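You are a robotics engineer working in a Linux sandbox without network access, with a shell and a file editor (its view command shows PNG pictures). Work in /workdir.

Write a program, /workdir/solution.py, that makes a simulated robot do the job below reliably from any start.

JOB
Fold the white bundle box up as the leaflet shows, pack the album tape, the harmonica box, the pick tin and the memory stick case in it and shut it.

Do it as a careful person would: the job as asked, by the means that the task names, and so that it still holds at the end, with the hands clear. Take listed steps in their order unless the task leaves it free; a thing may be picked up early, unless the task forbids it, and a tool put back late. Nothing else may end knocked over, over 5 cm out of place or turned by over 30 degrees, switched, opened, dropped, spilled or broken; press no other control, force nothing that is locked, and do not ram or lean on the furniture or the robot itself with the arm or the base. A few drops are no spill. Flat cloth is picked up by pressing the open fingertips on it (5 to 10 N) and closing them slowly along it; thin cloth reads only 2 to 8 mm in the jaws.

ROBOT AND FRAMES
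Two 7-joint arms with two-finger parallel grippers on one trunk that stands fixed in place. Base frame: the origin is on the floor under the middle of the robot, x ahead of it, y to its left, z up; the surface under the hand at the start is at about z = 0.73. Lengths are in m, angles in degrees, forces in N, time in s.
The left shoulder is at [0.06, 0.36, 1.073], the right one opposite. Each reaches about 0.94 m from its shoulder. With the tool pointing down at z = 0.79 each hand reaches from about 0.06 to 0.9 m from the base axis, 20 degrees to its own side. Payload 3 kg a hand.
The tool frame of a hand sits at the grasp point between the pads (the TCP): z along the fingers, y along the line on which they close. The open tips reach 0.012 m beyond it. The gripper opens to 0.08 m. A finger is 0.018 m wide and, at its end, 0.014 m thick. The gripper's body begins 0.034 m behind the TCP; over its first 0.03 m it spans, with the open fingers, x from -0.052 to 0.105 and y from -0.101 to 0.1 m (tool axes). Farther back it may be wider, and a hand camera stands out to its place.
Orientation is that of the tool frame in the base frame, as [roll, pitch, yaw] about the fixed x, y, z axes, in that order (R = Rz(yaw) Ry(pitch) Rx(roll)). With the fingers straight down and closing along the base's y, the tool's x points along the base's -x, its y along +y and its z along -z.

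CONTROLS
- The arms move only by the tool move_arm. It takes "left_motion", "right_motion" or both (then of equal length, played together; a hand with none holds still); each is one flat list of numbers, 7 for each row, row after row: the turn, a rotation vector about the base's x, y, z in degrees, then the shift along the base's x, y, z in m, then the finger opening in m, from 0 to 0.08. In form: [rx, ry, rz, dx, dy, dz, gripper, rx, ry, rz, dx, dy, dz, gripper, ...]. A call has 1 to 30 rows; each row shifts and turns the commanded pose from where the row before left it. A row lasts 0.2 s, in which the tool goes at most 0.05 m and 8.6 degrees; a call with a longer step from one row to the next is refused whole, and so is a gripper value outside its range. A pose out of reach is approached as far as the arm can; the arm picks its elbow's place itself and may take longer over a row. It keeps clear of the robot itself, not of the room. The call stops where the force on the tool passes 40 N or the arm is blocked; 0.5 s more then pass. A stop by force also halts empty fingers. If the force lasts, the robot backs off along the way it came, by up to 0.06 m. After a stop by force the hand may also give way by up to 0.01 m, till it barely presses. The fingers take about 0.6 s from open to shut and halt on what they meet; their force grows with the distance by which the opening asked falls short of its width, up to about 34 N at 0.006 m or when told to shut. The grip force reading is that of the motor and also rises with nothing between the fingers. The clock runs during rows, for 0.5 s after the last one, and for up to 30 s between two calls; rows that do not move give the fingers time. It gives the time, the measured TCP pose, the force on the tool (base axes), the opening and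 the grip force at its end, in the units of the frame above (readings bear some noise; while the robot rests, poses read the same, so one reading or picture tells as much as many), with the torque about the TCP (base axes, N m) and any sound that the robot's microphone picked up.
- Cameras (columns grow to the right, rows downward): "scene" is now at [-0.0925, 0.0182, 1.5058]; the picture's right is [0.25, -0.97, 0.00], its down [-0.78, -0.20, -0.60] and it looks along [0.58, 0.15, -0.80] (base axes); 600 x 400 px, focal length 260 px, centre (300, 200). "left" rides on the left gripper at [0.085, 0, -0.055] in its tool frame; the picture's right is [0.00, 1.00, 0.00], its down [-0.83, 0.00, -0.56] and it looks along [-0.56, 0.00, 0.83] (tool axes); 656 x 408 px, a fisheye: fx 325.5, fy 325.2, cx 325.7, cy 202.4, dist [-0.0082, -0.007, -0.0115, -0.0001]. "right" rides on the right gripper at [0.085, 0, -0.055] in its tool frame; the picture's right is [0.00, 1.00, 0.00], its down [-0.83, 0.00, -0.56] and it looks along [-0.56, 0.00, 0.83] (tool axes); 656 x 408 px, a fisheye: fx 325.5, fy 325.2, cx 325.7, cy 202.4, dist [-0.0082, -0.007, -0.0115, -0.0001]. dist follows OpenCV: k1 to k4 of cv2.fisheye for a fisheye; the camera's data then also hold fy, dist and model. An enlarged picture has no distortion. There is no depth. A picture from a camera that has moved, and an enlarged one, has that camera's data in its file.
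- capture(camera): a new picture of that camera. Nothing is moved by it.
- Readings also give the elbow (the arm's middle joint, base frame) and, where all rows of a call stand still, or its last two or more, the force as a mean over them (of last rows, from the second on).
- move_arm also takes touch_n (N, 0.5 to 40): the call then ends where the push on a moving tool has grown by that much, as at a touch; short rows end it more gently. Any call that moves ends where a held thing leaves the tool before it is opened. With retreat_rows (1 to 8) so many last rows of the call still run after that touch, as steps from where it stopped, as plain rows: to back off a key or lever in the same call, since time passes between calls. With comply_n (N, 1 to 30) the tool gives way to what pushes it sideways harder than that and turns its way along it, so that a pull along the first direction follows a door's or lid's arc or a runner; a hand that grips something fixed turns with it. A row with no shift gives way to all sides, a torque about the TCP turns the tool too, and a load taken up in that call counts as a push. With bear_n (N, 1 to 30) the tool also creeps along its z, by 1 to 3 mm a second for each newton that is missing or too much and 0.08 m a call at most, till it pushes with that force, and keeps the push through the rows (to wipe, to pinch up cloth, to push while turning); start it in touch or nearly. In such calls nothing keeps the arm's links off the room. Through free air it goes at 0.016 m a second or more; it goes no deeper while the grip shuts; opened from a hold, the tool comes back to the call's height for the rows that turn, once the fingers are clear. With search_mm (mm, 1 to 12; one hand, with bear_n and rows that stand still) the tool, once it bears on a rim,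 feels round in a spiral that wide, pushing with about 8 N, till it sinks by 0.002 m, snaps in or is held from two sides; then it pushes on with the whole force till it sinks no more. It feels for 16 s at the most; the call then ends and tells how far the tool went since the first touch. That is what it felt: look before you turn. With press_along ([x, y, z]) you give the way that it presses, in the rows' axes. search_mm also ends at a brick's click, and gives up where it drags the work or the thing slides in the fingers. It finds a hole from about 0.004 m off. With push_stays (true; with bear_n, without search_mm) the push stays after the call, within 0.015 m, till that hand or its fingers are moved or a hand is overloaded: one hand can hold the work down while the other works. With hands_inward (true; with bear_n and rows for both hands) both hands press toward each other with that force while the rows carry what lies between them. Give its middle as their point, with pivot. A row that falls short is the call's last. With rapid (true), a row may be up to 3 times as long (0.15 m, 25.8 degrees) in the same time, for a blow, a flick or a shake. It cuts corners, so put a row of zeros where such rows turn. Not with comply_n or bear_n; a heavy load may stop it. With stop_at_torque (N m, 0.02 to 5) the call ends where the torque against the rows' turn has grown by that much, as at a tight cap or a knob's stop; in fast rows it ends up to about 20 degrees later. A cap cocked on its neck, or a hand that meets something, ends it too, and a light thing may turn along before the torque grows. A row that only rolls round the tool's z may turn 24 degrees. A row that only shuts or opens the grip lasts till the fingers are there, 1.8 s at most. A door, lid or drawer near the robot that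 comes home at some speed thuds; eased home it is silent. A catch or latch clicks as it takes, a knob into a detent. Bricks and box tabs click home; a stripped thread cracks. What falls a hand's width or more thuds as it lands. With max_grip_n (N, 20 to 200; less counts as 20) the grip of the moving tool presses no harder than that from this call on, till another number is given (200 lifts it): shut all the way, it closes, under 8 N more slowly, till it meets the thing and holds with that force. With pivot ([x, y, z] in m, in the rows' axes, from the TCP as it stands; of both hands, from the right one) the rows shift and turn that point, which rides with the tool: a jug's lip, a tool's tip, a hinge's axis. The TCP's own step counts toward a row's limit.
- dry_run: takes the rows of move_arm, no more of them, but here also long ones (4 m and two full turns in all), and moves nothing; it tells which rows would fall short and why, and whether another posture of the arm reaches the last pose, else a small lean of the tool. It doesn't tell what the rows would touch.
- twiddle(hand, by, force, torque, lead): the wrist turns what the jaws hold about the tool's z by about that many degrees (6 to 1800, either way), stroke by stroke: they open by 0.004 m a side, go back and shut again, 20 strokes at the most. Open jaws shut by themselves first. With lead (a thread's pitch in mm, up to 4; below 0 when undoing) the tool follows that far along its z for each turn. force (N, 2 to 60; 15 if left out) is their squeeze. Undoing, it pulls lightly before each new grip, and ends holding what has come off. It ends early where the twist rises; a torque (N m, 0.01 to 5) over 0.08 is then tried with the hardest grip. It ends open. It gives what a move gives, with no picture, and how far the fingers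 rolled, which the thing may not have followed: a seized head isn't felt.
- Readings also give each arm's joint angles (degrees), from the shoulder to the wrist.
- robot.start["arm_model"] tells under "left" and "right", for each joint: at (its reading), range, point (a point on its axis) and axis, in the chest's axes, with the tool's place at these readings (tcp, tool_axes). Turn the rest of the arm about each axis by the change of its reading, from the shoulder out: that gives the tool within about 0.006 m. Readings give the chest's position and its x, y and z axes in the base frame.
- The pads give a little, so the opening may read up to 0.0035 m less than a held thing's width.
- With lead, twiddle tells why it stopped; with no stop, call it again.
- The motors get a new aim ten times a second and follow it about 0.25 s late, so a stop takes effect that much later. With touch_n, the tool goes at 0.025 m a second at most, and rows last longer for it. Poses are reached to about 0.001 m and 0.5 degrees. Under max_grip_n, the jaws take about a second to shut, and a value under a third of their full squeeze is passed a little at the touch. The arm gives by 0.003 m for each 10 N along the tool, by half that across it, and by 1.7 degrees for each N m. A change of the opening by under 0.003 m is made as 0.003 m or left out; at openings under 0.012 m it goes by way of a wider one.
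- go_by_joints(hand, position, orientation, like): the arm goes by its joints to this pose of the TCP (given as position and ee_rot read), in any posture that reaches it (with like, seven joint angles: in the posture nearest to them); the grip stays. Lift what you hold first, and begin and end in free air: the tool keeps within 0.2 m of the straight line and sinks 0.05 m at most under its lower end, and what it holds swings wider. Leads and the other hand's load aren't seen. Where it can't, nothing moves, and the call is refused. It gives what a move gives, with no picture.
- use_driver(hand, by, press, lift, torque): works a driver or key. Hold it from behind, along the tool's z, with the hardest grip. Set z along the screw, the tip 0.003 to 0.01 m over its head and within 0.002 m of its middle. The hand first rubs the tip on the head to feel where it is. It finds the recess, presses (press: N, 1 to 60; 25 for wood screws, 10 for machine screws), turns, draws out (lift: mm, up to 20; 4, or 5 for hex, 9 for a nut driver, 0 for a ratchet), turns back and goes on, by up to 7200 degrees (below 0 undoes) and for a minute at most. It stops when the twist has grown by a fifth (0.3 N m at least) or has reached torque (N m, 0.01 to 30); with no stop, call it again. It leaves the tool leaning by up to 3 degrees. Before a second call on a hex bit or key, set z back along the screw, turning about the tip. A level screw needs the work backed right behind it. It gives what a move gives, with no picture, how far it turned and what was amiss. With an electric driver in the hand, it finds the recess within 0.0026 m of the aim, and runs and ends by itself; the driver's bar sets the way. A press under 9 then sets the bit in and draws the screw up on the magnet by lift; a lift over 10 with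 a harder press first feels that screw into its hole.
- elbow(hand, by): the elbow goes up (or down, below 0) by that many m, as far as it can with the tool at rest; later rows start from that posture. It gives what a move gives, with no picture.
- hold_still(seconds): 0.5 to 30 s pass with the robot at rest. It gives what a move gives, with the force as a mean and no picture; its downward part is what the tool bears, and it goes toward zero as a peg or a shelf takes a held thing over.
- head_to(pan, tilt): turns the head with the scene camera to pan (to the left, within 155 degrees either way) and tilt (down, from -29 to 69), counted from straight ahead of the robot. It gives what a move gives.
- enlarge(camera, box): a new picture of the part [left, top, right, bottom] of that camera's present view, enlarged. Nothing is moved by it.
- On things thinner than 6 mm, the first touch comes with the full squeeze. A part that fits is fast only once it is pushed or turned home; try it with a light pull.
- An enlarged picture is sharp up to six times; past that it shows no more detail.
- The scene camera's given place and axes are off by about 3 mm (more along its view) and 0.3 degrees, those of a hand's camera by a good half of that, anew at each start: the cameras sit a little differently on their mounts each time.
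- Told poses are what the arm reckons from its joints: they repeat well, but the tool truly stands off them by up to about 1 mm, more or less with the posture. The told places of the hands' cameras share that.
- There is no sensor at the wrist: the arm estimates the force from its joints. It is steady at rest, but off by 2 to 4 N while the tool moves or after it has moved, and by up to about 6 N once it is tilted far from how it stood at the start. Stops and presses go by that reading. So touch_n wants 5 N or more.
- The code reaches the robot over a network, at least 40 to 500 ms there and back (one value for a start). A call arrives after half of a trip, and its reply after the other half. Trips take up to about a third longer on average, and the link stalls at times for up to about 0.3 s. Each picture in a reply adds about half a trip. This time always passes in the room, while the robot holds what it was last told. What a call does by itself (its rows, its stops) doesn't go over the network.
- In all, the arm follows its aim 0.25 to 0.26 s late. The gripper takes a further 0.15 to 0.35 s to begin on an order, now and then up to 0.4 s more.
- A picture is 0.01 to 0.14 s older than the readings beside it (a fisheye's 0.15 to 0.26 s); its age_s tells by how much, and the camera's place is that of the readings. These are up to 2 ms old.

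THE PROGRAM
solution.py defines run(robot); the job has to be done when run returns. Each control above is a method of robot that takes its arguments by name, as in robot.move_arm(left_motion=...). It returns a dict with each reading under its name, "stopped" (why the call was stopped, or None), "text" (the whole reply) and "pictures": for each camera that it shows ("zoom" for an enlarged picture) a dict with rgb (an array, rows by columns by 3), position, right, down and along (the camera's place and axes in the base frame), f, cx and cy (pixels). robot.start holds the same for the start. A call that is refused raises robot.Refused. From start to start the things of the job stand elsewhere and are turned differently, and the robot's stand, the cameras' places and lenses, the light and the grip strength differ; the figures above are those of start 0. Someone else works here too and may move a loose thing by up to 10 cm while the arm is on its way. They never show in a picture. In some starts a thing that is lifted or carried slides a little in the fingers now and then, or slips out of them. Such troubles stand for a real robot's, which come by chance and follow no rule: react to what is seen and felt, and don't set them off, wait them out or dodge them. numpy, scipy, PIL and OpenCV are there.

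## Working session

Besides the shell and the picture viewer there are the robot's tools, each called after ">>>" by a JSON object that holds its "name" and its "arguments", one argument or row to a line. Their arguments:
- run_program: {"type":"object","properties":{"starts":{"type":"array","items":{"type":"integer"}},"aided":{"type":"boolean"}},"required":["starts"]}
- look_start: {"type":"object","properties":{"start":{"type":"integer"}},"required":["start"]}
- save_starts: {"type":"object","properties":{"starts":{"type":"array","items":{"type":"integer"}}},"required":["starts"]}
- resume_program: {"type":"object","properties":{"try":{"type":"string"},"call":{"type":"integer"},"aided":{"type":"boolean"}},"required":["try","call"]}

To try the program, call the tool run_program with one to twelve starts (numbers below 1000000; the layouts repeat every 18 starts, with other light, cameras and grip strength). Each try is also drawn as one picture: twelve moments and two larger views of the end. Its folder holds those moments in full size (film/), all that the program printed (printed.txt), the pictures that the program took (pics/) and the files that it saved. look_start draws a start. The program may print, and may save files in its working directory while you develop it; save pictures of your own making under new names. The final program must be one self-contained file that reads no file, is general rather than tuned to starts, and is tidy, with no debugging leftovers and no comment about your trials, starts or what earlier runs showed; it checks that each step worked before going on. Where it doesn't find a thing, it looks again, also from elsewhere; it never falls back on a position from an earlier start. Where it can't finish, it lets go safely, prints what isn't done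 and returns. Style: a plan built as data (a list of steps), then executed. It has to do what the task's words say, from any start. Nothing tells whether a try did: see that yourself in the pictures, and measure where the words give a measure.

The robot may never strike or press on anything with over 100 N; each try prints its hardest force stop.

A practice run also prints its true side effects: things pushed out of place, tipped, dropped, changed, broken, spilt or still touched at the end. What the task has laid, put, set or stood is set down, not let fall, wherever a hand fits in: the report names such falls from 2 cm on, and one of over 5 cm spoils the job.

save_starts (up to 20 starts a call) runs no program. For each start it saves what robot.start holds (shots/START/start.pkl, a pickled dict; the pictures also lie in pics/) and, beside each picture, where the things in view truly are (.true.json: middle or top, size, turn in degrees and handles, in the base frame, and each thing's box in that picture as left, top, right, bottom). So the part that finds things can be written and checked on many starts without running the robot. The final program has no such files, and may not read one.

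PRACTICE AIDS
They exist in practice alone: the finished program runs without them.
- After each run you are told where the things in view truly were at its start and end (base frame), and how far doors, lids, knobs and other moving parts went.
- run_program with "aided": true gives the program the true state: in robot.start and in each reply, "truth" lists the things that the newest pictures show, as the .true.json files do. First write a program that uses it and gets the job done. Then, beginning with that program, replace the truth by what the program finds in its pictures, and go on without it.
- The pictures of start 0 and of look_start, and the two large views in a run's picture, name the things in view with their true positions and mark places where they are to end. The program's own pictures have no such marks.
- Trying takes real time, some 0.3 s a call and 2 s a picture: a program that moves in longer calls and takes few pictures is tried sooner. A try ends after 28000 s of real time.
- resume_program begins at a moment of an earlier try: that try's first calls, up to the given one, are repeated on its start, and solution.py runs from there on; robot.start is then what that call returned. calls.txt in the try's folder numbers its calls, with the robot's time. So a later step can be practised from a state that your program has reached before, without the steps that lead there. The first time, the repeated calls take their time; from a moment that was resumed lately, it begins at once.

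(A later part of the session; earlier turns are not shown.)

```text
truly, at the end (base frame, m): white bundle box middle [0.514, -0.033, 0.731], turned 6.0 degrees; white bundle box wall top middle [0.522, -0.116, 0.783], turned to 88.1 degrees (shut 90.0, open 0.0); white bundle box lid middle [0.513, -0.026, 0.78], turned to 94.1 degrees (shut 90.0, open 0.0); white bundle box back wall middle [0.506, 0.054, 0.757], turned to 87.7 degrees (shut 90.0, open 0.0); white bundle box front wall middle [0.522, -0.119, 0.757], turned to 89.4 degrees (shut 90.0, open 0.0); white bundle box inner wall middle [0.522, -0.112, 0.758], turned to 91.1 degrees (shut 90.0, open 0.0); white bundle box lid flap middle [0.521, -0.108, 0.756], turned to 85.7 degrees (shut 90.0, open 0.0); bundle goods board middle [0.497, -0.276, 0.742], turned -99.0 degrees; white bundle box left back ear middle [0.428, 0.043, 0.757], turned to 89.5 degrees (shut 90.0, open 0.0); white bundle box left front ear middle [0.445, -0.123, 0.757], turned to 89.6 degrees (shut 90.0, open 0.0); white bundle box left lid wing middle [0.414, -0.038, 0.76], turned to 94.8 degrees (shut 90.0, open 0.0); white bundle box left side middle [0.408, -0.043, 0.757], turned to 90.0 degrees (shut 90.0, open 0.0); white bundle box right side middle [0.62, -0.022, 0.757], turned to 89.5 degrees (shut 90.0, open 0.0); box leaflet middle [0.817, 0.106, 0.863], turned -93.0 degrees
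truly, parts that move: white bundle box left front ear turns from 90 (shut) to 0 (open) degrees: -0 at the start, -12.9 to 172 on the way, 89.6 at the end; white bundle box left side turns from 90 (shut) to 0 (open) degrees: 0 at the start, 0 to 142.2 on the way, 90 at the end; white bundle box front wall turns from 90 (shut) to 0 (open) degrees: -0 at the start, -0.1 to 91.1 on the way, 89.4 at the end; white bundle box wall top turns from 90 (shut) to 0 (open) degrees: -0 at the start, -0 to 97.4 on the way, 88.1 at the end; white bundle box inner wall turns from 90 (shut) to 0 (open) degrees: -0 at the start, -0 to 112.9 on the way, 91.1 at the end; white bundle box left back ear turns from 90 (shut) to 0 (open) degrees: 0 at the start, -13.1 to 159 on the way, 89.5 at the end; white bundle box back wall turns from 90 (shut) to 0 (open) degrees: -0 at the start, -0.1 to 90.5 on the way, 87.7 at the end; white bundle box right front ear turns from 90 (shut) to 0 (open) degrees: -0 at the start, -1.8 to 168.5 on the way, 89.6 at the end
The box is folded, packed and shut.

start 237: the program ran to its end; ended at 730 s after 337 calls; force stops 0; side effects: none; picture: runs/133_start237/film.png
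truly, at the start (base frame, m): white bundle box middle [0.45, 0.168, 0.731], turned 13.0 degrees; album tape middle [0.596, -0.163, 0.773], turned -84.0 degrees; white bundle box inside top [0.449, 0.169, 0.733], turned 13.0 degrees; harmonica box middle [0.507, -0.172, 0.751], turned -84.0 degrees; pick tin middle [0.417, -0.132, 0.748], turned -84.0 degrees; memory stick case middle [0.427, -0.226, 0.747], turned -84.0 degrees; bundle goods board middle [0.502, -0.173, 0.742], turned -84.0 degrees; box leaflet middle [0.81, 0.226, 0.863], turned -79.0 degrees; white bundle box right side middle [0.579, 0.197, 0.731], turned to 0.0 degrees (shut 90.0, open 0.0); white bundle box right back ear middle [0.554, 0.306, 0.731], turned to 0.0 degrees (shut 90.0, open 0.0); white bundle box right front ear middle [0.603, 0.087, 0.731], turned to -0.0 degrees (shut 90.0, open 0.0); white bundle box back wall middle [0.425, 0.277, 0.731], turned to -0.0 degrees (shut 90.0, open 0.0); white bundle box front wall middle [0.474, 0.058, 0.731], turned to -0.0 degrees (shut 90.0, open 0.0); white bundle box right lid wing middle [0.52, 0.412, 0.731], turned to 0.0 degrees (shut 90.0, open 0.0); white bundle box wall top middle [0.481, 0.03, 0.731], turned to -0.0 degrees (shut 90.0, open 0.0); white bundle box inner wall middle [0.487, 0.002, 0.731], turned to -0.0 degrees (shut 90.0, open 0.0)
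truly, at the end (base frame, m): white bundle box wall top middle [0.527, -0.026, 0.783], turned to 88.9 degrees (shut 90.0, open 0.0); white bundle box lid middle [0.521, 0.064, 0.781], turned to 93.3 degrees (shut 90.0, open 0.0); white bundle box back wall middle [0.516, 0.144, 0.757], turned to 87.6 degrees (shut 90.0, open 0.0); white bundle box front wall middle [0.527, -0.03, 0.757], turned to 89.4 degrees (shut 90.0, open 0.0); bundle goods board middle [0.502, -0.173, 0.742], turned -84.0 degrees; white bundle box inner wall middle [0.527, -0.023, 0.758], turned to 90.3 degrees (shut 90.0, open 0.0); white bundle box lid flap middle [0.526, -0.018, 0.759], turned to 86.4 degrees (shut 90.0, open 0.0); white bundle box left back ear middle [0.438, 0.135, 0.757], turned to 89.5 degrees (shut 90.0, open 0.0); white bundle box left front ear middle [0.45, -0.031, 0.757], turned to 89.6 degrees (shut 90.0, open 0.0); white bundle box left lid wing middle [0.421, 0.054, 0.761], turned to 94.2 degrees (shut 90.0, open 0.0); white bundle box left side middle [0.415, 0.05, 0.757], turned to 90.1 degrees (shut 90.0, open 0.0); white bundle box right side middle [0.628, 0.064, 0.757], turned to 89.4 degrees (shut 90.0, open 0.0); box leaflet middle [0.81, 0.226, 0.863], turned -79.0 degrees
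truly, parts that move: white bundle box right side turns from 90 (shut) to 0 (open) degrees: 0 at the start, 0 to 137.6 on the way, 89.4 at the end; white bundle box right back ear turns from 90 (shut) to 0 (open) degrees: 0 at the start, -4.7 to 162.5 on the way, 89.5 at the end; white bundle box right front ear turns from 90 (shut) to 0 (open) degrees: -0 at the start, -4.5 to 172 on the way, 89.6 at the end; white bundle box back wall turns from 90 (shut) to 0 (open) degrees: -0 at the start, -0.1 to 90.5 on the way, 87.6 at the end; white bundle box front wall turns from 90 (shut) to 0 (open) degrees: -0 at the start, -0.1 to 91.1 on the way, 89.4 at the end; white bundle box right lid wing turns from 90 (shut) to 0 (open) degrees: 0 at the start, 0 to 168.2 on the way, 99.2 at the end; white bundle box wall top turns from 90 (shut) to 0 (open) degrees: -0 at the start, -0 to 97.6 on the way, 88.9 at the end; white bundle box inner wall turns from 90 (shut) to 0 (open) degrees: -0 at the start, -0 to 110.3 on the way, 90.3 at the end
The box is folded, packed and shut.

start 238: the program ran to its end; ended at 713 s after 346 calls; force stops 0; side effects: none; picture: runs/133_start238/film.png
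truly, at the start (base frame, m): white bundle box middle [0.462, 0.224, 0.731], turned 18.0 degrees; album tape middle [0.536, -0.065, 0.773], turned -78.0 degrees; white bundle box inside top [0.461, 0.226, 0.733], turned 18.0 degrees; harmonica box middle [0.448, -0.083, 0.751], turned -78.0 degrees; pick tin middle [0.354, -0.051, 0.748], turned -78.0 degrees; memory stick case middle [0.373, -0.144, 0.747], turned -78.0 degrees; white bundle box right side middle [0.588, 0.264, 0.731], turned to 0.0 degrees (shut 90.0, open 0.0); white bundle box back wall middle [0.428, 0.331, 0.731], turned to -0.0 degrees (shut 90.0, open 0.0); white bundle box right back ear middle [0.554, 0.37, 0.731], turned to 0.0 degrees (shut 90.0, open 0.0); box leaflet middle [0.741, 0.33, 0.863], turned -90.0 degrees; bundle goods board middle [0.443, -0.084, 0.742], turned -78.0 degrees; white bundle box front wall middle [0.495, 0.117, 0.731], turned to -0.0 degrees (shut 90.0, open 0.0); white bundle box right front ear middle [0.621, 0.157, 0.731], turned to -0.0 degrees (shut 90.0, open 0.0); white bundle box wall top middle [0.504, 0.09, 0.731], turned to -0.0 degrees (shut 90.0, open 0.0); white bundle box lid middle [0.396, 0.433, 0.731], turned to 0.0 degrees (shut 90.0, open 0.0); white bundle box right lid wing middle [0.511, 0.473, 0.731], turned to 0.0 degrees (shut 90.0, open 0.0)
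truly, at the end (base frame, m): white bundle box middle [0.51, 0.16, 0.731], turned 6.0 degrees; white bundle box wall top middle [0.518, 0.077, 0.783], turned to 85.8 degrees (shut 90.0, open 0.0); white bundle box lid middle [0.509, 0.167, 0.781], turned to 93.0 degrees (shut 90.0, open 0.0); white bundle box back wall middle [0.501, 0.247, 0.757], turned to 88.0 degrees (shut 90.0, open 0.0); white bundle box front wall middle [0.519, 0.073, 0.757], turned to 89.4 degrees (shut 90.0, open 0.0); white bundle box inner wall middle [0.518, 0.081, 0.758], turned to 93.4 degrees (shut 90.0, open 0.0); white bundle box lid flap middle [0.517, 0.085, 0.759], turned to 86.8 degrees (shut 90.0, open 0.0); white bundle box left front ear middle [0.441, 0.069, 0.757], turned to 89.6 degrees (shut 90.0, open 0.0); bundle goods board middle [0.443, -0.084, 0.742], turned -78.0 degrees; white bundle box left lid wing middle [0.409, 0.154, 0.761], turned to 91.9 degrees (shut 90.0, open 0.0); white bundle box left side middle [0.404, 0.149, 0.757], turned to 90.1 degrees (shut 90.0, open 0.0); white bundle box right side middle [0.616, 0.171, 0.757], turned to 89.4 degrees (shut 90.0, open 0.0); box leaflet middle [0.741, 0.33, 0.863], turned -90.0 degrees
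truly, parts that move: white bundle box right side turns from 90 (shut) to 0 (open) degrees: 0 at the start, 0 to 136.8 on the way, 89.4 at the end; white bundle box back wall turns from 90 (shut) to 0 (open) degrees: -0 at the start, -0.1 to 90.5 on the way, 88 at the end; white bundle box right back ear turns from 90 (shut) to 0 (open) degrees: 0 at the start, -3.5 to 164.9 on the way, 89.5 at the end; white bundle box front wall turns from 90 (shut) to 0 (open) degrees: -0 at the start, -0.1 to 91 on the way, 89.4 at the end; white bundle box right front ear turns from 90 (shut) to 0 (open) degrees: -0 at the start, -3.4 to 172 on the way, 89.6 at the end; white bundle box wall top turns from 90 (shut) to 0 (open) degrees: -0 at the start, -0 to 97.2 on the way, 85.8 at the end; white bundle box lid turns from 90 (shut) to 0 (open) degrees: 0 at the start, -0.7 to 93 on the way, 93 at the end; white bundle box right lid wing turns from 90 (shut) to 0 (open) degrees: 0 at the start, 0 to 166.6 on the way, 97.9 at the end
The box is folded, packed and shut.

start 239: the program ran to its end; ended at 743 s after 354 calls; force stops 0; side effects: none; picture: runs/133_start239/film.png
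truly, at the start (base frame, m): white bundle box middle [0.489, 0.069, 0.731], turned 6.0 degrees; album tape middle [0.409, -0.286, 0.773], turned 107.0 degrees; white bundle box inside top [0.489, 0.07, 0.733], turned 6.0 degrees; harmonica box middle [0.496, -0.26, 0.751], turned 107.0 degrees; pick tin middle [0.591, -0.283, 0.748], turned 107.0 degrees; memory stick case middle [0.564, -0.192, 0.747], turned 107.0 degrees; box leaflet middle [0.803, 0.11, 0.863], turned -90.0 degrees; white bundle box right side middle [0.62, 0.083, 0.731], turned to 0.0 degrees (shut 90.0, open 0.0); white bundle box right back ear middle [0.608, 0.194, 0.731], turned to 0.0 degrees (shut 90.0, open 0.0); white bundle box back wall middle [0.477, 0.18, 0.731], turned to -0.0 degrees (shut 90.0, open 0.0); white bundle box right front ear middle [0.633, -0.029, 0.731], turned to -0.0 degrees (shut 90.0, open 0.0); white bundle box right lid wing middle [0.586, 0.303, 0.731], turned to 0.0 degrees (shut 90.0, open 0.0); white bundle box front wall middle [0.501, -0.043, 0.731], turned to -0.0 degrees (shut 90.0, open 0.0); white bundle box lid middle [0.465, 0.287, 0.731], turned to 0.0 degrees (shut 90.0, open 0.0); white bundle box wall top middle [0.505, -0.072, 0.731], turned to -0.0 degrees (shut 90.0, open 0.0); bundle goods board middle [0.5, -0.258, 0.742], turned 107.0 degrees
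truly, at the end (base frame, m): white bundle box wall top middle [0.528, -0.093, 0.783], turned to 88.6 degrees (shut 90.0, open 0.0); white bundle box lid middle [0.52, -0.003, 0.78], turned to 94.1 degrees (shut 90.0, open 0.0); white bundle box back wall middle [0.512, 0.078, 0.757], turned to 87.7 degrees (shut 90.0, open 0.0); white bundle box front wall middle [0.529, -0.096, 0.757], turned to 89.4 degrees (shut 90.0, open 0.0); white bundle box inner wall middle [0.528, -0.089, 0.758], turned to 90.6 degrees (shut 90.0, open 0.0); white bundle box lid flap middle [0.528, -0.084, 0.756], turned to 85.7 degrees (shut 90.0, open 0.0); white bundle box left back ear middle [0.435, 0.066, 0.757], turned to 89.5 degrees (shut 90.0, open 0.0); bundle goods board middle [0.504, -0.26, 0.742], turned 104.0 degrees; white bundle box left front ear middle [0.452, -0.1, 0.757], turned to 89.6 degrees (shut 90.0, open 0.0); white bundle box left lid wing middle [0.419, -0.015, 0.76], turned to 91.1 degrees (shut 90.0, open 0.0); white bundle box left side middle [0.414, -0.02, 0.757], turned to 90.1 degrees (shut 90.0, open 0.0); white bundle box right side middle [0.626, 0.001, 0.757], turned to 89.6 degrees (shut 90.0, open 0.0); box leaflet middle [0.803, 0.11, 0.863], turned -90.0 degrees
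truly, parts that move: white bundle box right side turns from 90 (shut) to 0 (open) degrees: 0 at the start, 0 to 136.4 on the way, 89.6 at the end; white bundle box right back ear turns from 90 (shut) to 0 (open) degrees: 0 at the start, -2.8 to 163 on the way, 89.6 at the end; white bundle box back wall turns from 90 (shut) to 0 (open) degrees: -0 at the start, -0.2 to 90.5 on the way, 87.7 at the end; white bundle box right front ear turns from 90 (shut) to 0 (open) degrees: -0 at the start, -2.7 to 172 on the way, 89.6 at the end; white bundle box right lid wing turns from 90 (shut) to 0 (open) degrees: 0 at the start, 0 to 167.2 on the way, 97.5 at the end; white bundle box front wall turns from 90 (shut) to 0 (open) degrees: -0 at the start, -0.1 to 91.1 on the way, 89.4 at the end; white bundle box lid turns from 90 (shut) to 0 (open) degrees: 0 at the start, -0.8 to 94.1 on the way, 94.1 at the end; white bundle box wall top turns from 90 (shut) to 0 (open) degrees: -0 at the start, -0 to 97.1 on the way, 88.6 at the end
pack the harmonica box: the harmonica box is not between the fingers
The box is folded, packed and shut.
```

```bash
cd /workdir; cmp solution.py dev/final_v3.py && echo same; ls runs/133_start228 runs/133_start228/film; cat dev/pics.py; for s in 228 233 239; do cat runs/133_start$s/printed.txt; done; grep -n -i "click" runs/133_start228/calls.txt | head; head -5 runs/133_start228/calls.txt | cut -c1-250
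```

```text
same
runs/133_start228:
calls.txt
film
film.png
pics
printed.txt
solution.py

runs/133_start228/film:
00_0s.png
01_34s.png
02_71s.png
03_119s.png
04_170s.png
05_227s.png
06_343s.png
07_394s.png
08_436s.png
09_475s.png
10_563s.png
11_614s.png
# pics.py cols scale RUN_START:call[,call..] ...   (pictures by call number)
import sys,re,glob
from PIL import Image,ImageDraw
def files(run):
    r,s=run.split('_'); d=f'/workdir/runs/{r}_start{s}'
    caps=[int(l.split()[0].rstrip(':.')) for l in open(d+'/calls.txt') if re.match(r'\s*\d+',l) and re.search(r'capture|enlarge',l)]
    fs=[f for f in sorted(glob.glob(d+'/pics/*.png'),key=lambda f:int(f.split('/')[-1].split('_')[0])) if '/000_' not in f]
    return dict(zip(caps[::-1],fs[::-1]))
if __name__=='__main__':
    cols,sc=int(sys.argv[1]),float(sys.argv[2]); ims=[]
    for a in sys.argv[3:]:
        run,cs=a.split(':'); F=files(run)
        for c in cs.split(','):
            im=Image.open(F[int(c)]).convert('RGB').resize((int(640*sc),int(400*sc)),Image.LANCZOS); ImageDraw.Draw(im).text((3,3),f'{run}:{c}',fill=(255,255,0)); ims.append(im)
    w,h=ims[0].size; W=Image.new('RGB',(w*cols,h*-(-len(ims)//cols)))
    for i,im in enumerate(ims): W.paste(im,(i%cols*w,i//cols*h))
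    W.save('/tmp/a.png')
The box is folded, packed and shut.
pack the album tape: stopped in row 4 (right hand): the held thing left the tool; the commanded pose is now the measured one
The box is folded, packed and shut.
pack the harmonica box: the harmonica box is not between the fingers
The box is folded, packed and shut.
1 0.4 s capture
2 0.6 s capture
3 0.8 s capture
4 8.9 s move_arm
5 9.3 s capture
```

View /workdir/runs/133_start228/film.png

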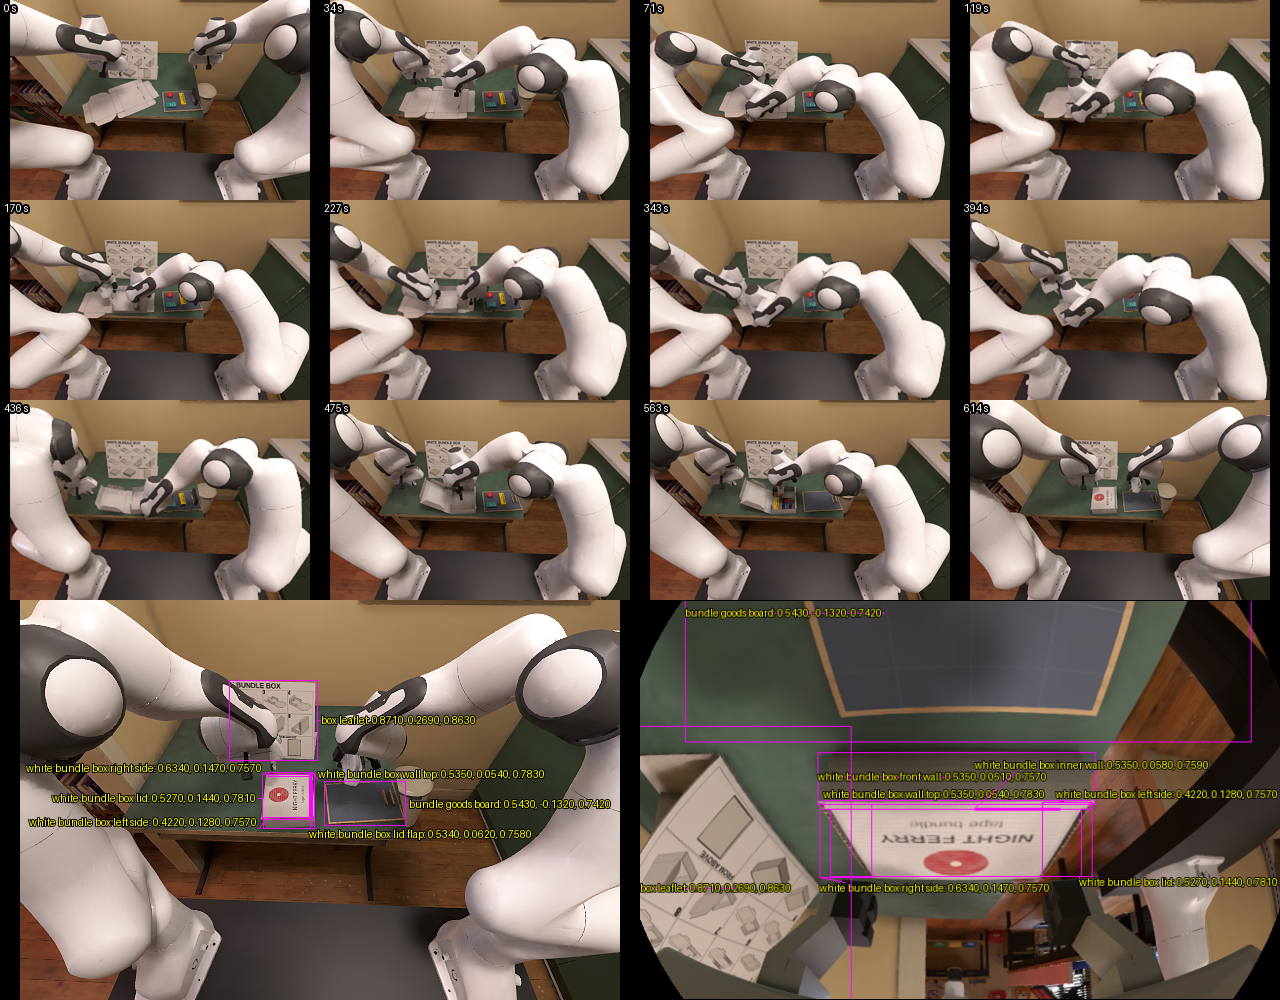

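```bash
cd /workdir; cat > dev/ends.py <<'E'
# ends.py RUN : last packing picture (-> /tmp/a.png) and the final scene crop (-> /tmp/b.png) of each start
import sys,glob
from PIL import Image,ImageDraw
ds=sorted(glob.glob(f'/workdir/runs/{sys.argv[1]}_start*'),key=lambda d:int(d.split('start')[1]))
for out,idx in(('/tmp/a.png',-9),('/tmp/b.png',None)):
    W=Image.new('RGB',(4*330,205*-(-len(ds)//4)))
    for i,d in enumerate(ds):
        fs=sorted(glob.glob(d+'/pics/*.png'),key=lambda f:int(f.split('/')[-1].split('_')[0]))
        f=fs[idx] if idx else [x for x in fs if x.endswith('_left.png')][-1]
        im=Image.open(f).convert('RGB').resize((330,205),Image.LANCZOS); ImageDraw.Draw(im).text((3,3),d.split('start')[1],fill=(255,255,0)); W.paste(im,(i%4*330,i//4*205))
    W.save(out)
E
python3 dev/ends.py 133
```

```text
(no output)
```

View /tmp/a.png

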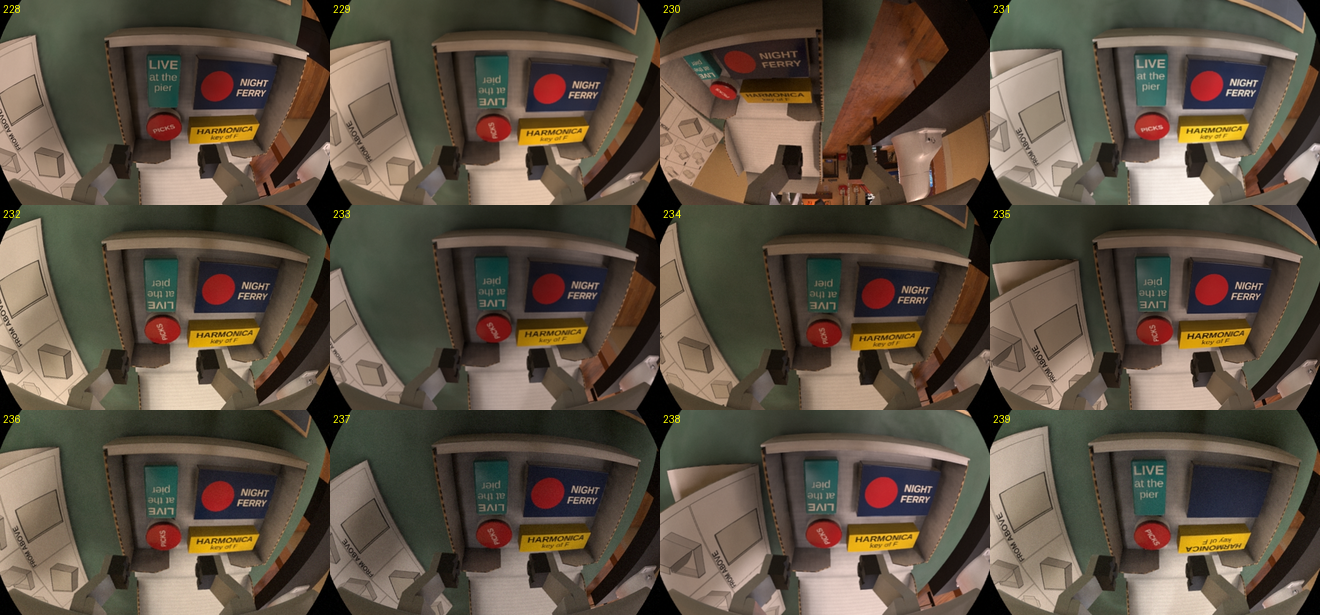

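View /tmp/b.png

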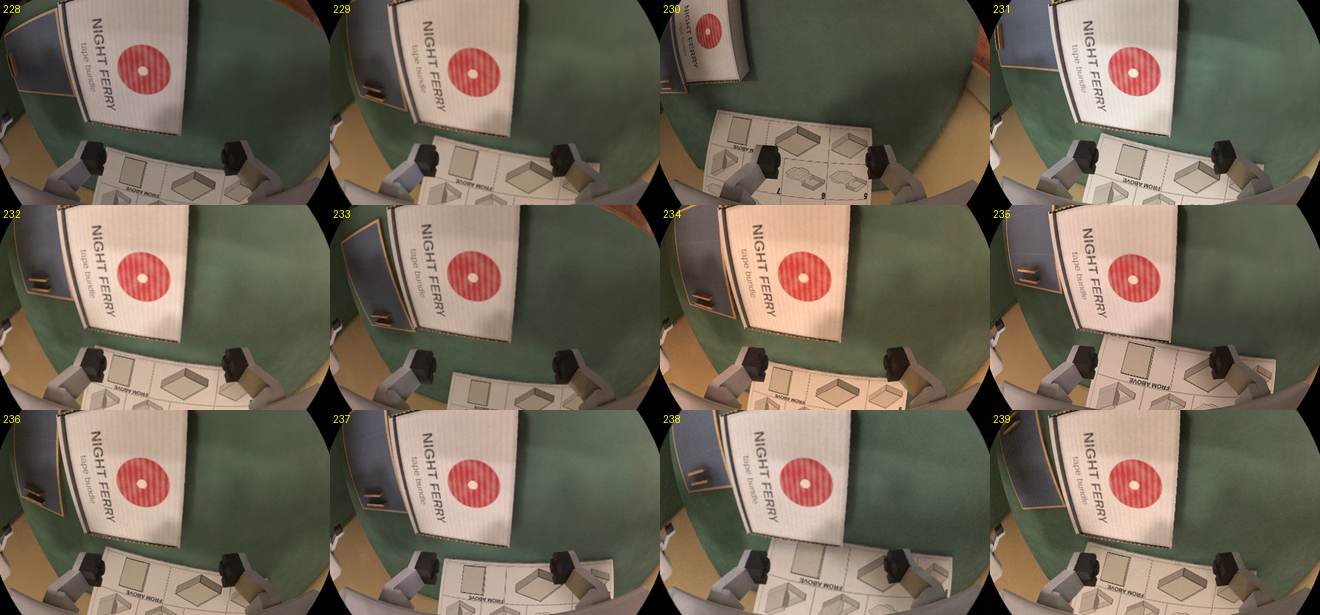

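```bash
cd /workdir; for s in 216 223 226; do echo "--- $s"; awk '/== 16 /,/== 18 /' runs/126_start$s/log.txt | sed -E 's/ l p\[[^]]*\] f\[([^]]*)\] g[0-9./]+/ lf[\1]/' | cut -c1-170; grep -h -o "(top [0-9/]*)" runs/126_start$s/log.txt | tr '\n' ' '; echo; done
```

```text
--- 216
== 16 fold the front wall over (call 137)
   138 move t219.5 lf[-1.2  3.5 16.9] r p[   0.9 -196.8   63.2] f[-1.8 -1.1  0.7] g0.0/33 
   139 move t222.2 lf[-1.3  2.6 17.9] r p[   1.7 -123.    79.1] f[-0.5 -2.8  2.7] g19.7/0 
   140 move t226.0 lf[-1.   2.7 17.3] r p[  1.8 -76.1  61.4] f[ 0.7 -2.4  4.9] g41.6/0 
   141 move t229.7 lf[-1.  2. 17.] r p[  1.2 -75.1  24.6] f[1.7 3.7 4.5] g27.8/5 
== 17 lock its tabs (call 141)
   142 move t231.1 lf[-0.6  3.  16.5] r p[  1.8 -76.9  25.2] f[-3.2 -7.8  8.4] g22.1/22 
   143 move t232.8 lf[-1.   3.8 16.8] r p[  2.  -81.4  25.6] f[-2.3 -5.9  6.2] g14.6/16 
   144 move t234.4 lf[-1.5  1.7 17.1] r p[  1.3 -84.5  25.7] f[1.3 5.5 3.3] g11.6/39 
   145 move t236.2 lf[-1.8 -0.  17.3] r p[  0.7 -85.9  24.9] f[1.4 6.5 2.2] g14.3/44 
   146 move t238.4 lf[-1.5 -0.2 16.9] r p[  0.6 -85.6  24.5] f[-2.5  2.6  1.8] g11.6/41 
   147 move t239.9 lf[-1.  -0.4 16.7] r p[  1.  -85.2  24.1] f[-4.9  0.9  2.7] g9.7/32 heard: click, click
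   148 move t241.8 lf[-0.7 -0.3 16.9] r p[  1.4 -85.1  23.9] f[-4.8  0.9  2.5] g8.9/44 
   149 move t243.7 lf[-1.1 -0.2 17. ] r p[  1.4 -84.8  21.1] f[-0.8  0.9  0.7] g10.3/1 
   150 move t246.0 lf[ 0.   0.  15.7] r p[  2.6 -83.6  19.9] f[-6.6 -5.4 24.1] g12.2/4 
   151 hold t250.6 lf[ 0.1  0.2 15.9] r p[  2.8 -83.5  19.9] f[-6.  -5.2 23.3] g12.2/4 
   152 move t253.1 lf[-1.3  0.4 16.7] r p[  1.5 -84.1 100.5] f[-1.3  0.3  0.4] g30.2/0 
   153 move t254.7 lf[-2.6 -1.2 -0.7] r p[  1.9 -83.9 100.4] f[-1.4 -0.4  0.9] g30.2/0 
   154 move t257.7 lf[ 0.2 -1.1  1.4] r p[-104.1  -26.7  128.3] f[-1.5 -0.3  0.5] g30.2/0 
   LOOK n283-0 d0.3 1s 157 err 0.5 -0.2 yaw 2.7/3 front=91~1/89
== 18 bring the lid within reach (call 157)
(top 0/5) 
--- 223
== 16 fold the front wall over (call 223)
   224 move t392.2 lf[-2.3  3.6 26.2] r p[   0.6 -195.2   63. ] f[ 0.2 -1.4 -0.5] g0.0/29 
   225 move t395.6 lf[-2.2  3.6 26.2] r p[   0.6 -120.9   78.3] f[ 1.8 -5.9 -0.7] g19.8/0 
   226 move t399.5 lf[-2.7  4.4 25.8] r p[  0.9 -74.3  61. ] f[ 0.6 -3.7  3.2] g41.4/0 
   227 move t404.1 lf[ 0.2 -1.7  4.3] r p[  0.3 -77.   21.8] f[-0.  -1.7 -0.9] g26.6/3 stopped in row 16 (right hand): the held thing left the tool; the commanded pose is
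   228 move t405.4 lf[-4.6  4.6 25.8] r p[  0.4 -76.5  23.7] f[-0.4 -2.1 -1. ] g27.0/3 
== 17 lock its tabs (call 228)
   229 move t406.9 lf[-3.4  5.3 25.2] r p[  1.3 -79.2  23.1] f[ -2.5 -13.3   0.8] g18.2/11 
   230 move t408.8 lf[-2.8  7.3 26. ] r p[  1.2 -83.3  23.9] f[ 1.2 -4.8 -2.9] g9.9/19 
   231 move t410.4 lf[-1.9  2.8 26.6] r p[ -0.7 -85.5  23.1] f[-1.2  3.1 -6.4] g11.4/41 
   232 move t412.3 lf[-1.3  1.4 26.4] r p[ -0.2 -86.5  23.7] f[-1.7  3.1 -6.9] g14.4/41 
   233 move t415.0 lf[-1.3  1.4 26.2] r p[  0.  -86.1  24.2] f[-1.1 -4.  -4.1] g11.8/41 
   234 move t416.7 lf[-0.6  1.4 26. ] r p[  0.2 -85.7  23.9] f[-2.1 -5.8 -3.4] g9.9/39 
   235 move t418.2 lf[-0.8  1.7 26.1] r p[  0.4 -85.3  25.2] f[-1.9 -7.4 -1.2] g9.1/37 
   236 move t420.2 lf[-0.7  1.7 26.2] r p[  0.4 -84.9  22.3] f[-1.1 -3.9  0.1] g11.4/1 
   237 move t422.8 lf[ 0.4  2.4 25. ] r p[  1.4 -83.8  20.3] f[ -7.5 -14.6  25.4] g12.9/7 heard: click, click
   238 move t425.7 lf[-1.1  2.4 26.8] r p[  1.3 -85.3  23. ] f[ 1.6 -8.  -1.6] g9.1/41 
   239 move t427.2 lf[-0.8  2.  26.1] r p[  0.4 -84.7  22. ] f[-0.6 -4.5 -0.1] g11.4/2 
   240 move t429.7 lf[ 0.2  2.7 25.1] r p[  0.8 -83.5  20.3] f[ -5.9 -15.9  23. ] g12.5/6 
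   241 hold t434.4 lf[ 0.2  2.9 25.1] r p[  1.  -83.4  20.3] f[ -5.4 -15.4  22.8] g12.5/6 
   242 move t437.2 lf[-0.6  1.9 25.9] r p[  0.1 -83.3 101.4] f[-1.  -0.7 -1.7] g30.0/0 
   243 move t438.9 lf[-1.2 -0.3 -0.7] r p[  0.4 -83.  101.3] f[ 0.6 -1.  -1.8] g30.0/0 
   244 move t441.9 lf[-1.4 -0.9 -0.5] r p[-105.9  -23.8  129.6] f[-1.  -0.7 -0.7] g30.0/0 
   LOOK n228-1 d0.3 0s 247 err -1.2 -1.1 yaw 0.6/1 front=89~1/90 (top 88/82) (inner 92/98)
== 18 bring the lid within reach (call 247)
(top 88/82) (top 88/81) (top 88/81) (top 88/81) (top 88/81) (top 88/81) (top 88/81) (top 88/81) 
--- 226
== 16 fold the front wall over (call 138)
   139 move t277.0 lf[-1.5  2.4 19.7] r p[   1.7 -195.8   63.1] f[-2.7  1.4  2.9] g0.0/34 
   140 move t280.1 lf[-1.4  1.5 20.2] r p[   2.1 -120.9   79. ] f[-0.7 -2.2  3.1] g19.6/0 
   141 move t284.2 lf[-1.1  1.9 19. ] r p[  1.  -74.5  62.1] f[-1.5 -4.2  5.2] g42.3/0 
   142 move t288.7 lf[-0.1 -1.6  2.1] r p[  1.6 -74.9  27.1] f[-2.3  0.7  4.2] g27.0/4 stopped in row 16 (right hand): the held thing left the tool; the commanded pose is
   143 move t290.2 lf[-2.4  2.4 19. ] r p[  1.8 -75.1  27.1] f[-2.   1.3  8.8] g27.0/4 
== 17 lock its tabs (call 143)
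   144 move t291.9 lf[-1.6  2.9 18.2] r p[  2.3 -76.9  27.4] f[-5.7 -8.7 11.8] g21.6/24 
   145 move t293.9 lf[-1.9  3.5 18.6] r p[  2.6 -81.   27.9] f[-2.9 -5.5  6.5] g14.4/15 
   146 move t295.9 lf[-0.   3.6 18.5] r p[  2.2 -84.   28.1] f[1.8 2.7 4.6] g11.5/39 
   147 move t298.0 lf[ 0.1 -0.  18.8] r p[  1.2 -86.2  27.3] f[1.5 5.5 3.6] g14.2/44 
   148 move t300.9 lf[ 0.5 -0.1 18.4] r p[  1.2 -86.   26.6] f[-3.2 -1.3  5.2] g11.9/41 heard: click, click
   149 move t303.2 lf[ 0.7  0.1 18.3] r p[  1.4 -85.2  25.9] f[-4.7 -5.9  5.4] g9.2/30 
   150 move t305.4 lf[ 0.2  0.2 18.6] r p[  0.9 -84.3  22.2] f[-0.9 -1.9  0.8] g11.5/2 
   151 move t308.1 lf[ 1.8  0.7 17.1] r p[  1.6 -83.1  20.4] f[ -8.3 -10.8  23. ] g12.8/7 
   152 hold t313.0 lf[ 1.7  1.1 17.3] r p[  1.8 -82.9  20.4] f[ -7.6 -10.   22.7] g12.8/7 
   153 move t316.0 lf[ 0.1  0.8 19.1] r p[  0.7 -82.4 101.9] f[-1.4  0.8 -0.1] g30.2/0 
   154 move t318.0 lf[ 1.6 -0.9  0.5] r p[  0.9 -82.3 102. ] f[-2.3  0.6  0.1] g30.2/0 
   155 move t321.3 lf[-0.8 -3.3  0. ] r p[-105.8  -25.   128.8] f[-1.1 -0.4  2.7] g30.2/0 
   LOOK n291-0 d0.3 1s 158 err -0.6 -0.2 yaw 1.0/1 front=91~1/90 (top 88/83) (inner 92/96)
== 18 bring the lid within reach (call 158)
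(top 0/8) (top 88/83) (top 88/83) (top 88/83) (top 88/83) (top 88/83) (top 88/83) (top 88/83) (top 88/83) (top 88/83) (top 88/83) 
```

```bash
cd /workdir; cmp solution.py dev/final_v3.py && echo same; wc -l solution.py; python3 -m pyflakes solution.py 2>&1 | head; ls dev | head -80
```

```text
same
1558 solution.py
python3.13: No module named pyflakes
build.py
chk.py
dst.py
ed.py
ends.py
final_v1.py
final_v2.py
final_v3.py
ft.py
ft2.py
ft3.py
gaps.py
gcol.py
geo0.py
gload.py
gt.py
jg.py
kin.py
layouts.pkl
lg.sh
lib.py
lk.py
lk2.py
lk3.py
lp.sh
lt.py
mk.sh
ne.py
pics.py
rect18.py
scan.py
seg.sh
sheet.py
sim.py
src
src_v1
src_v2
src_v3
static.py
tapeset.py
vt.py
wrap.py
x_dry.py
xbase.py
```

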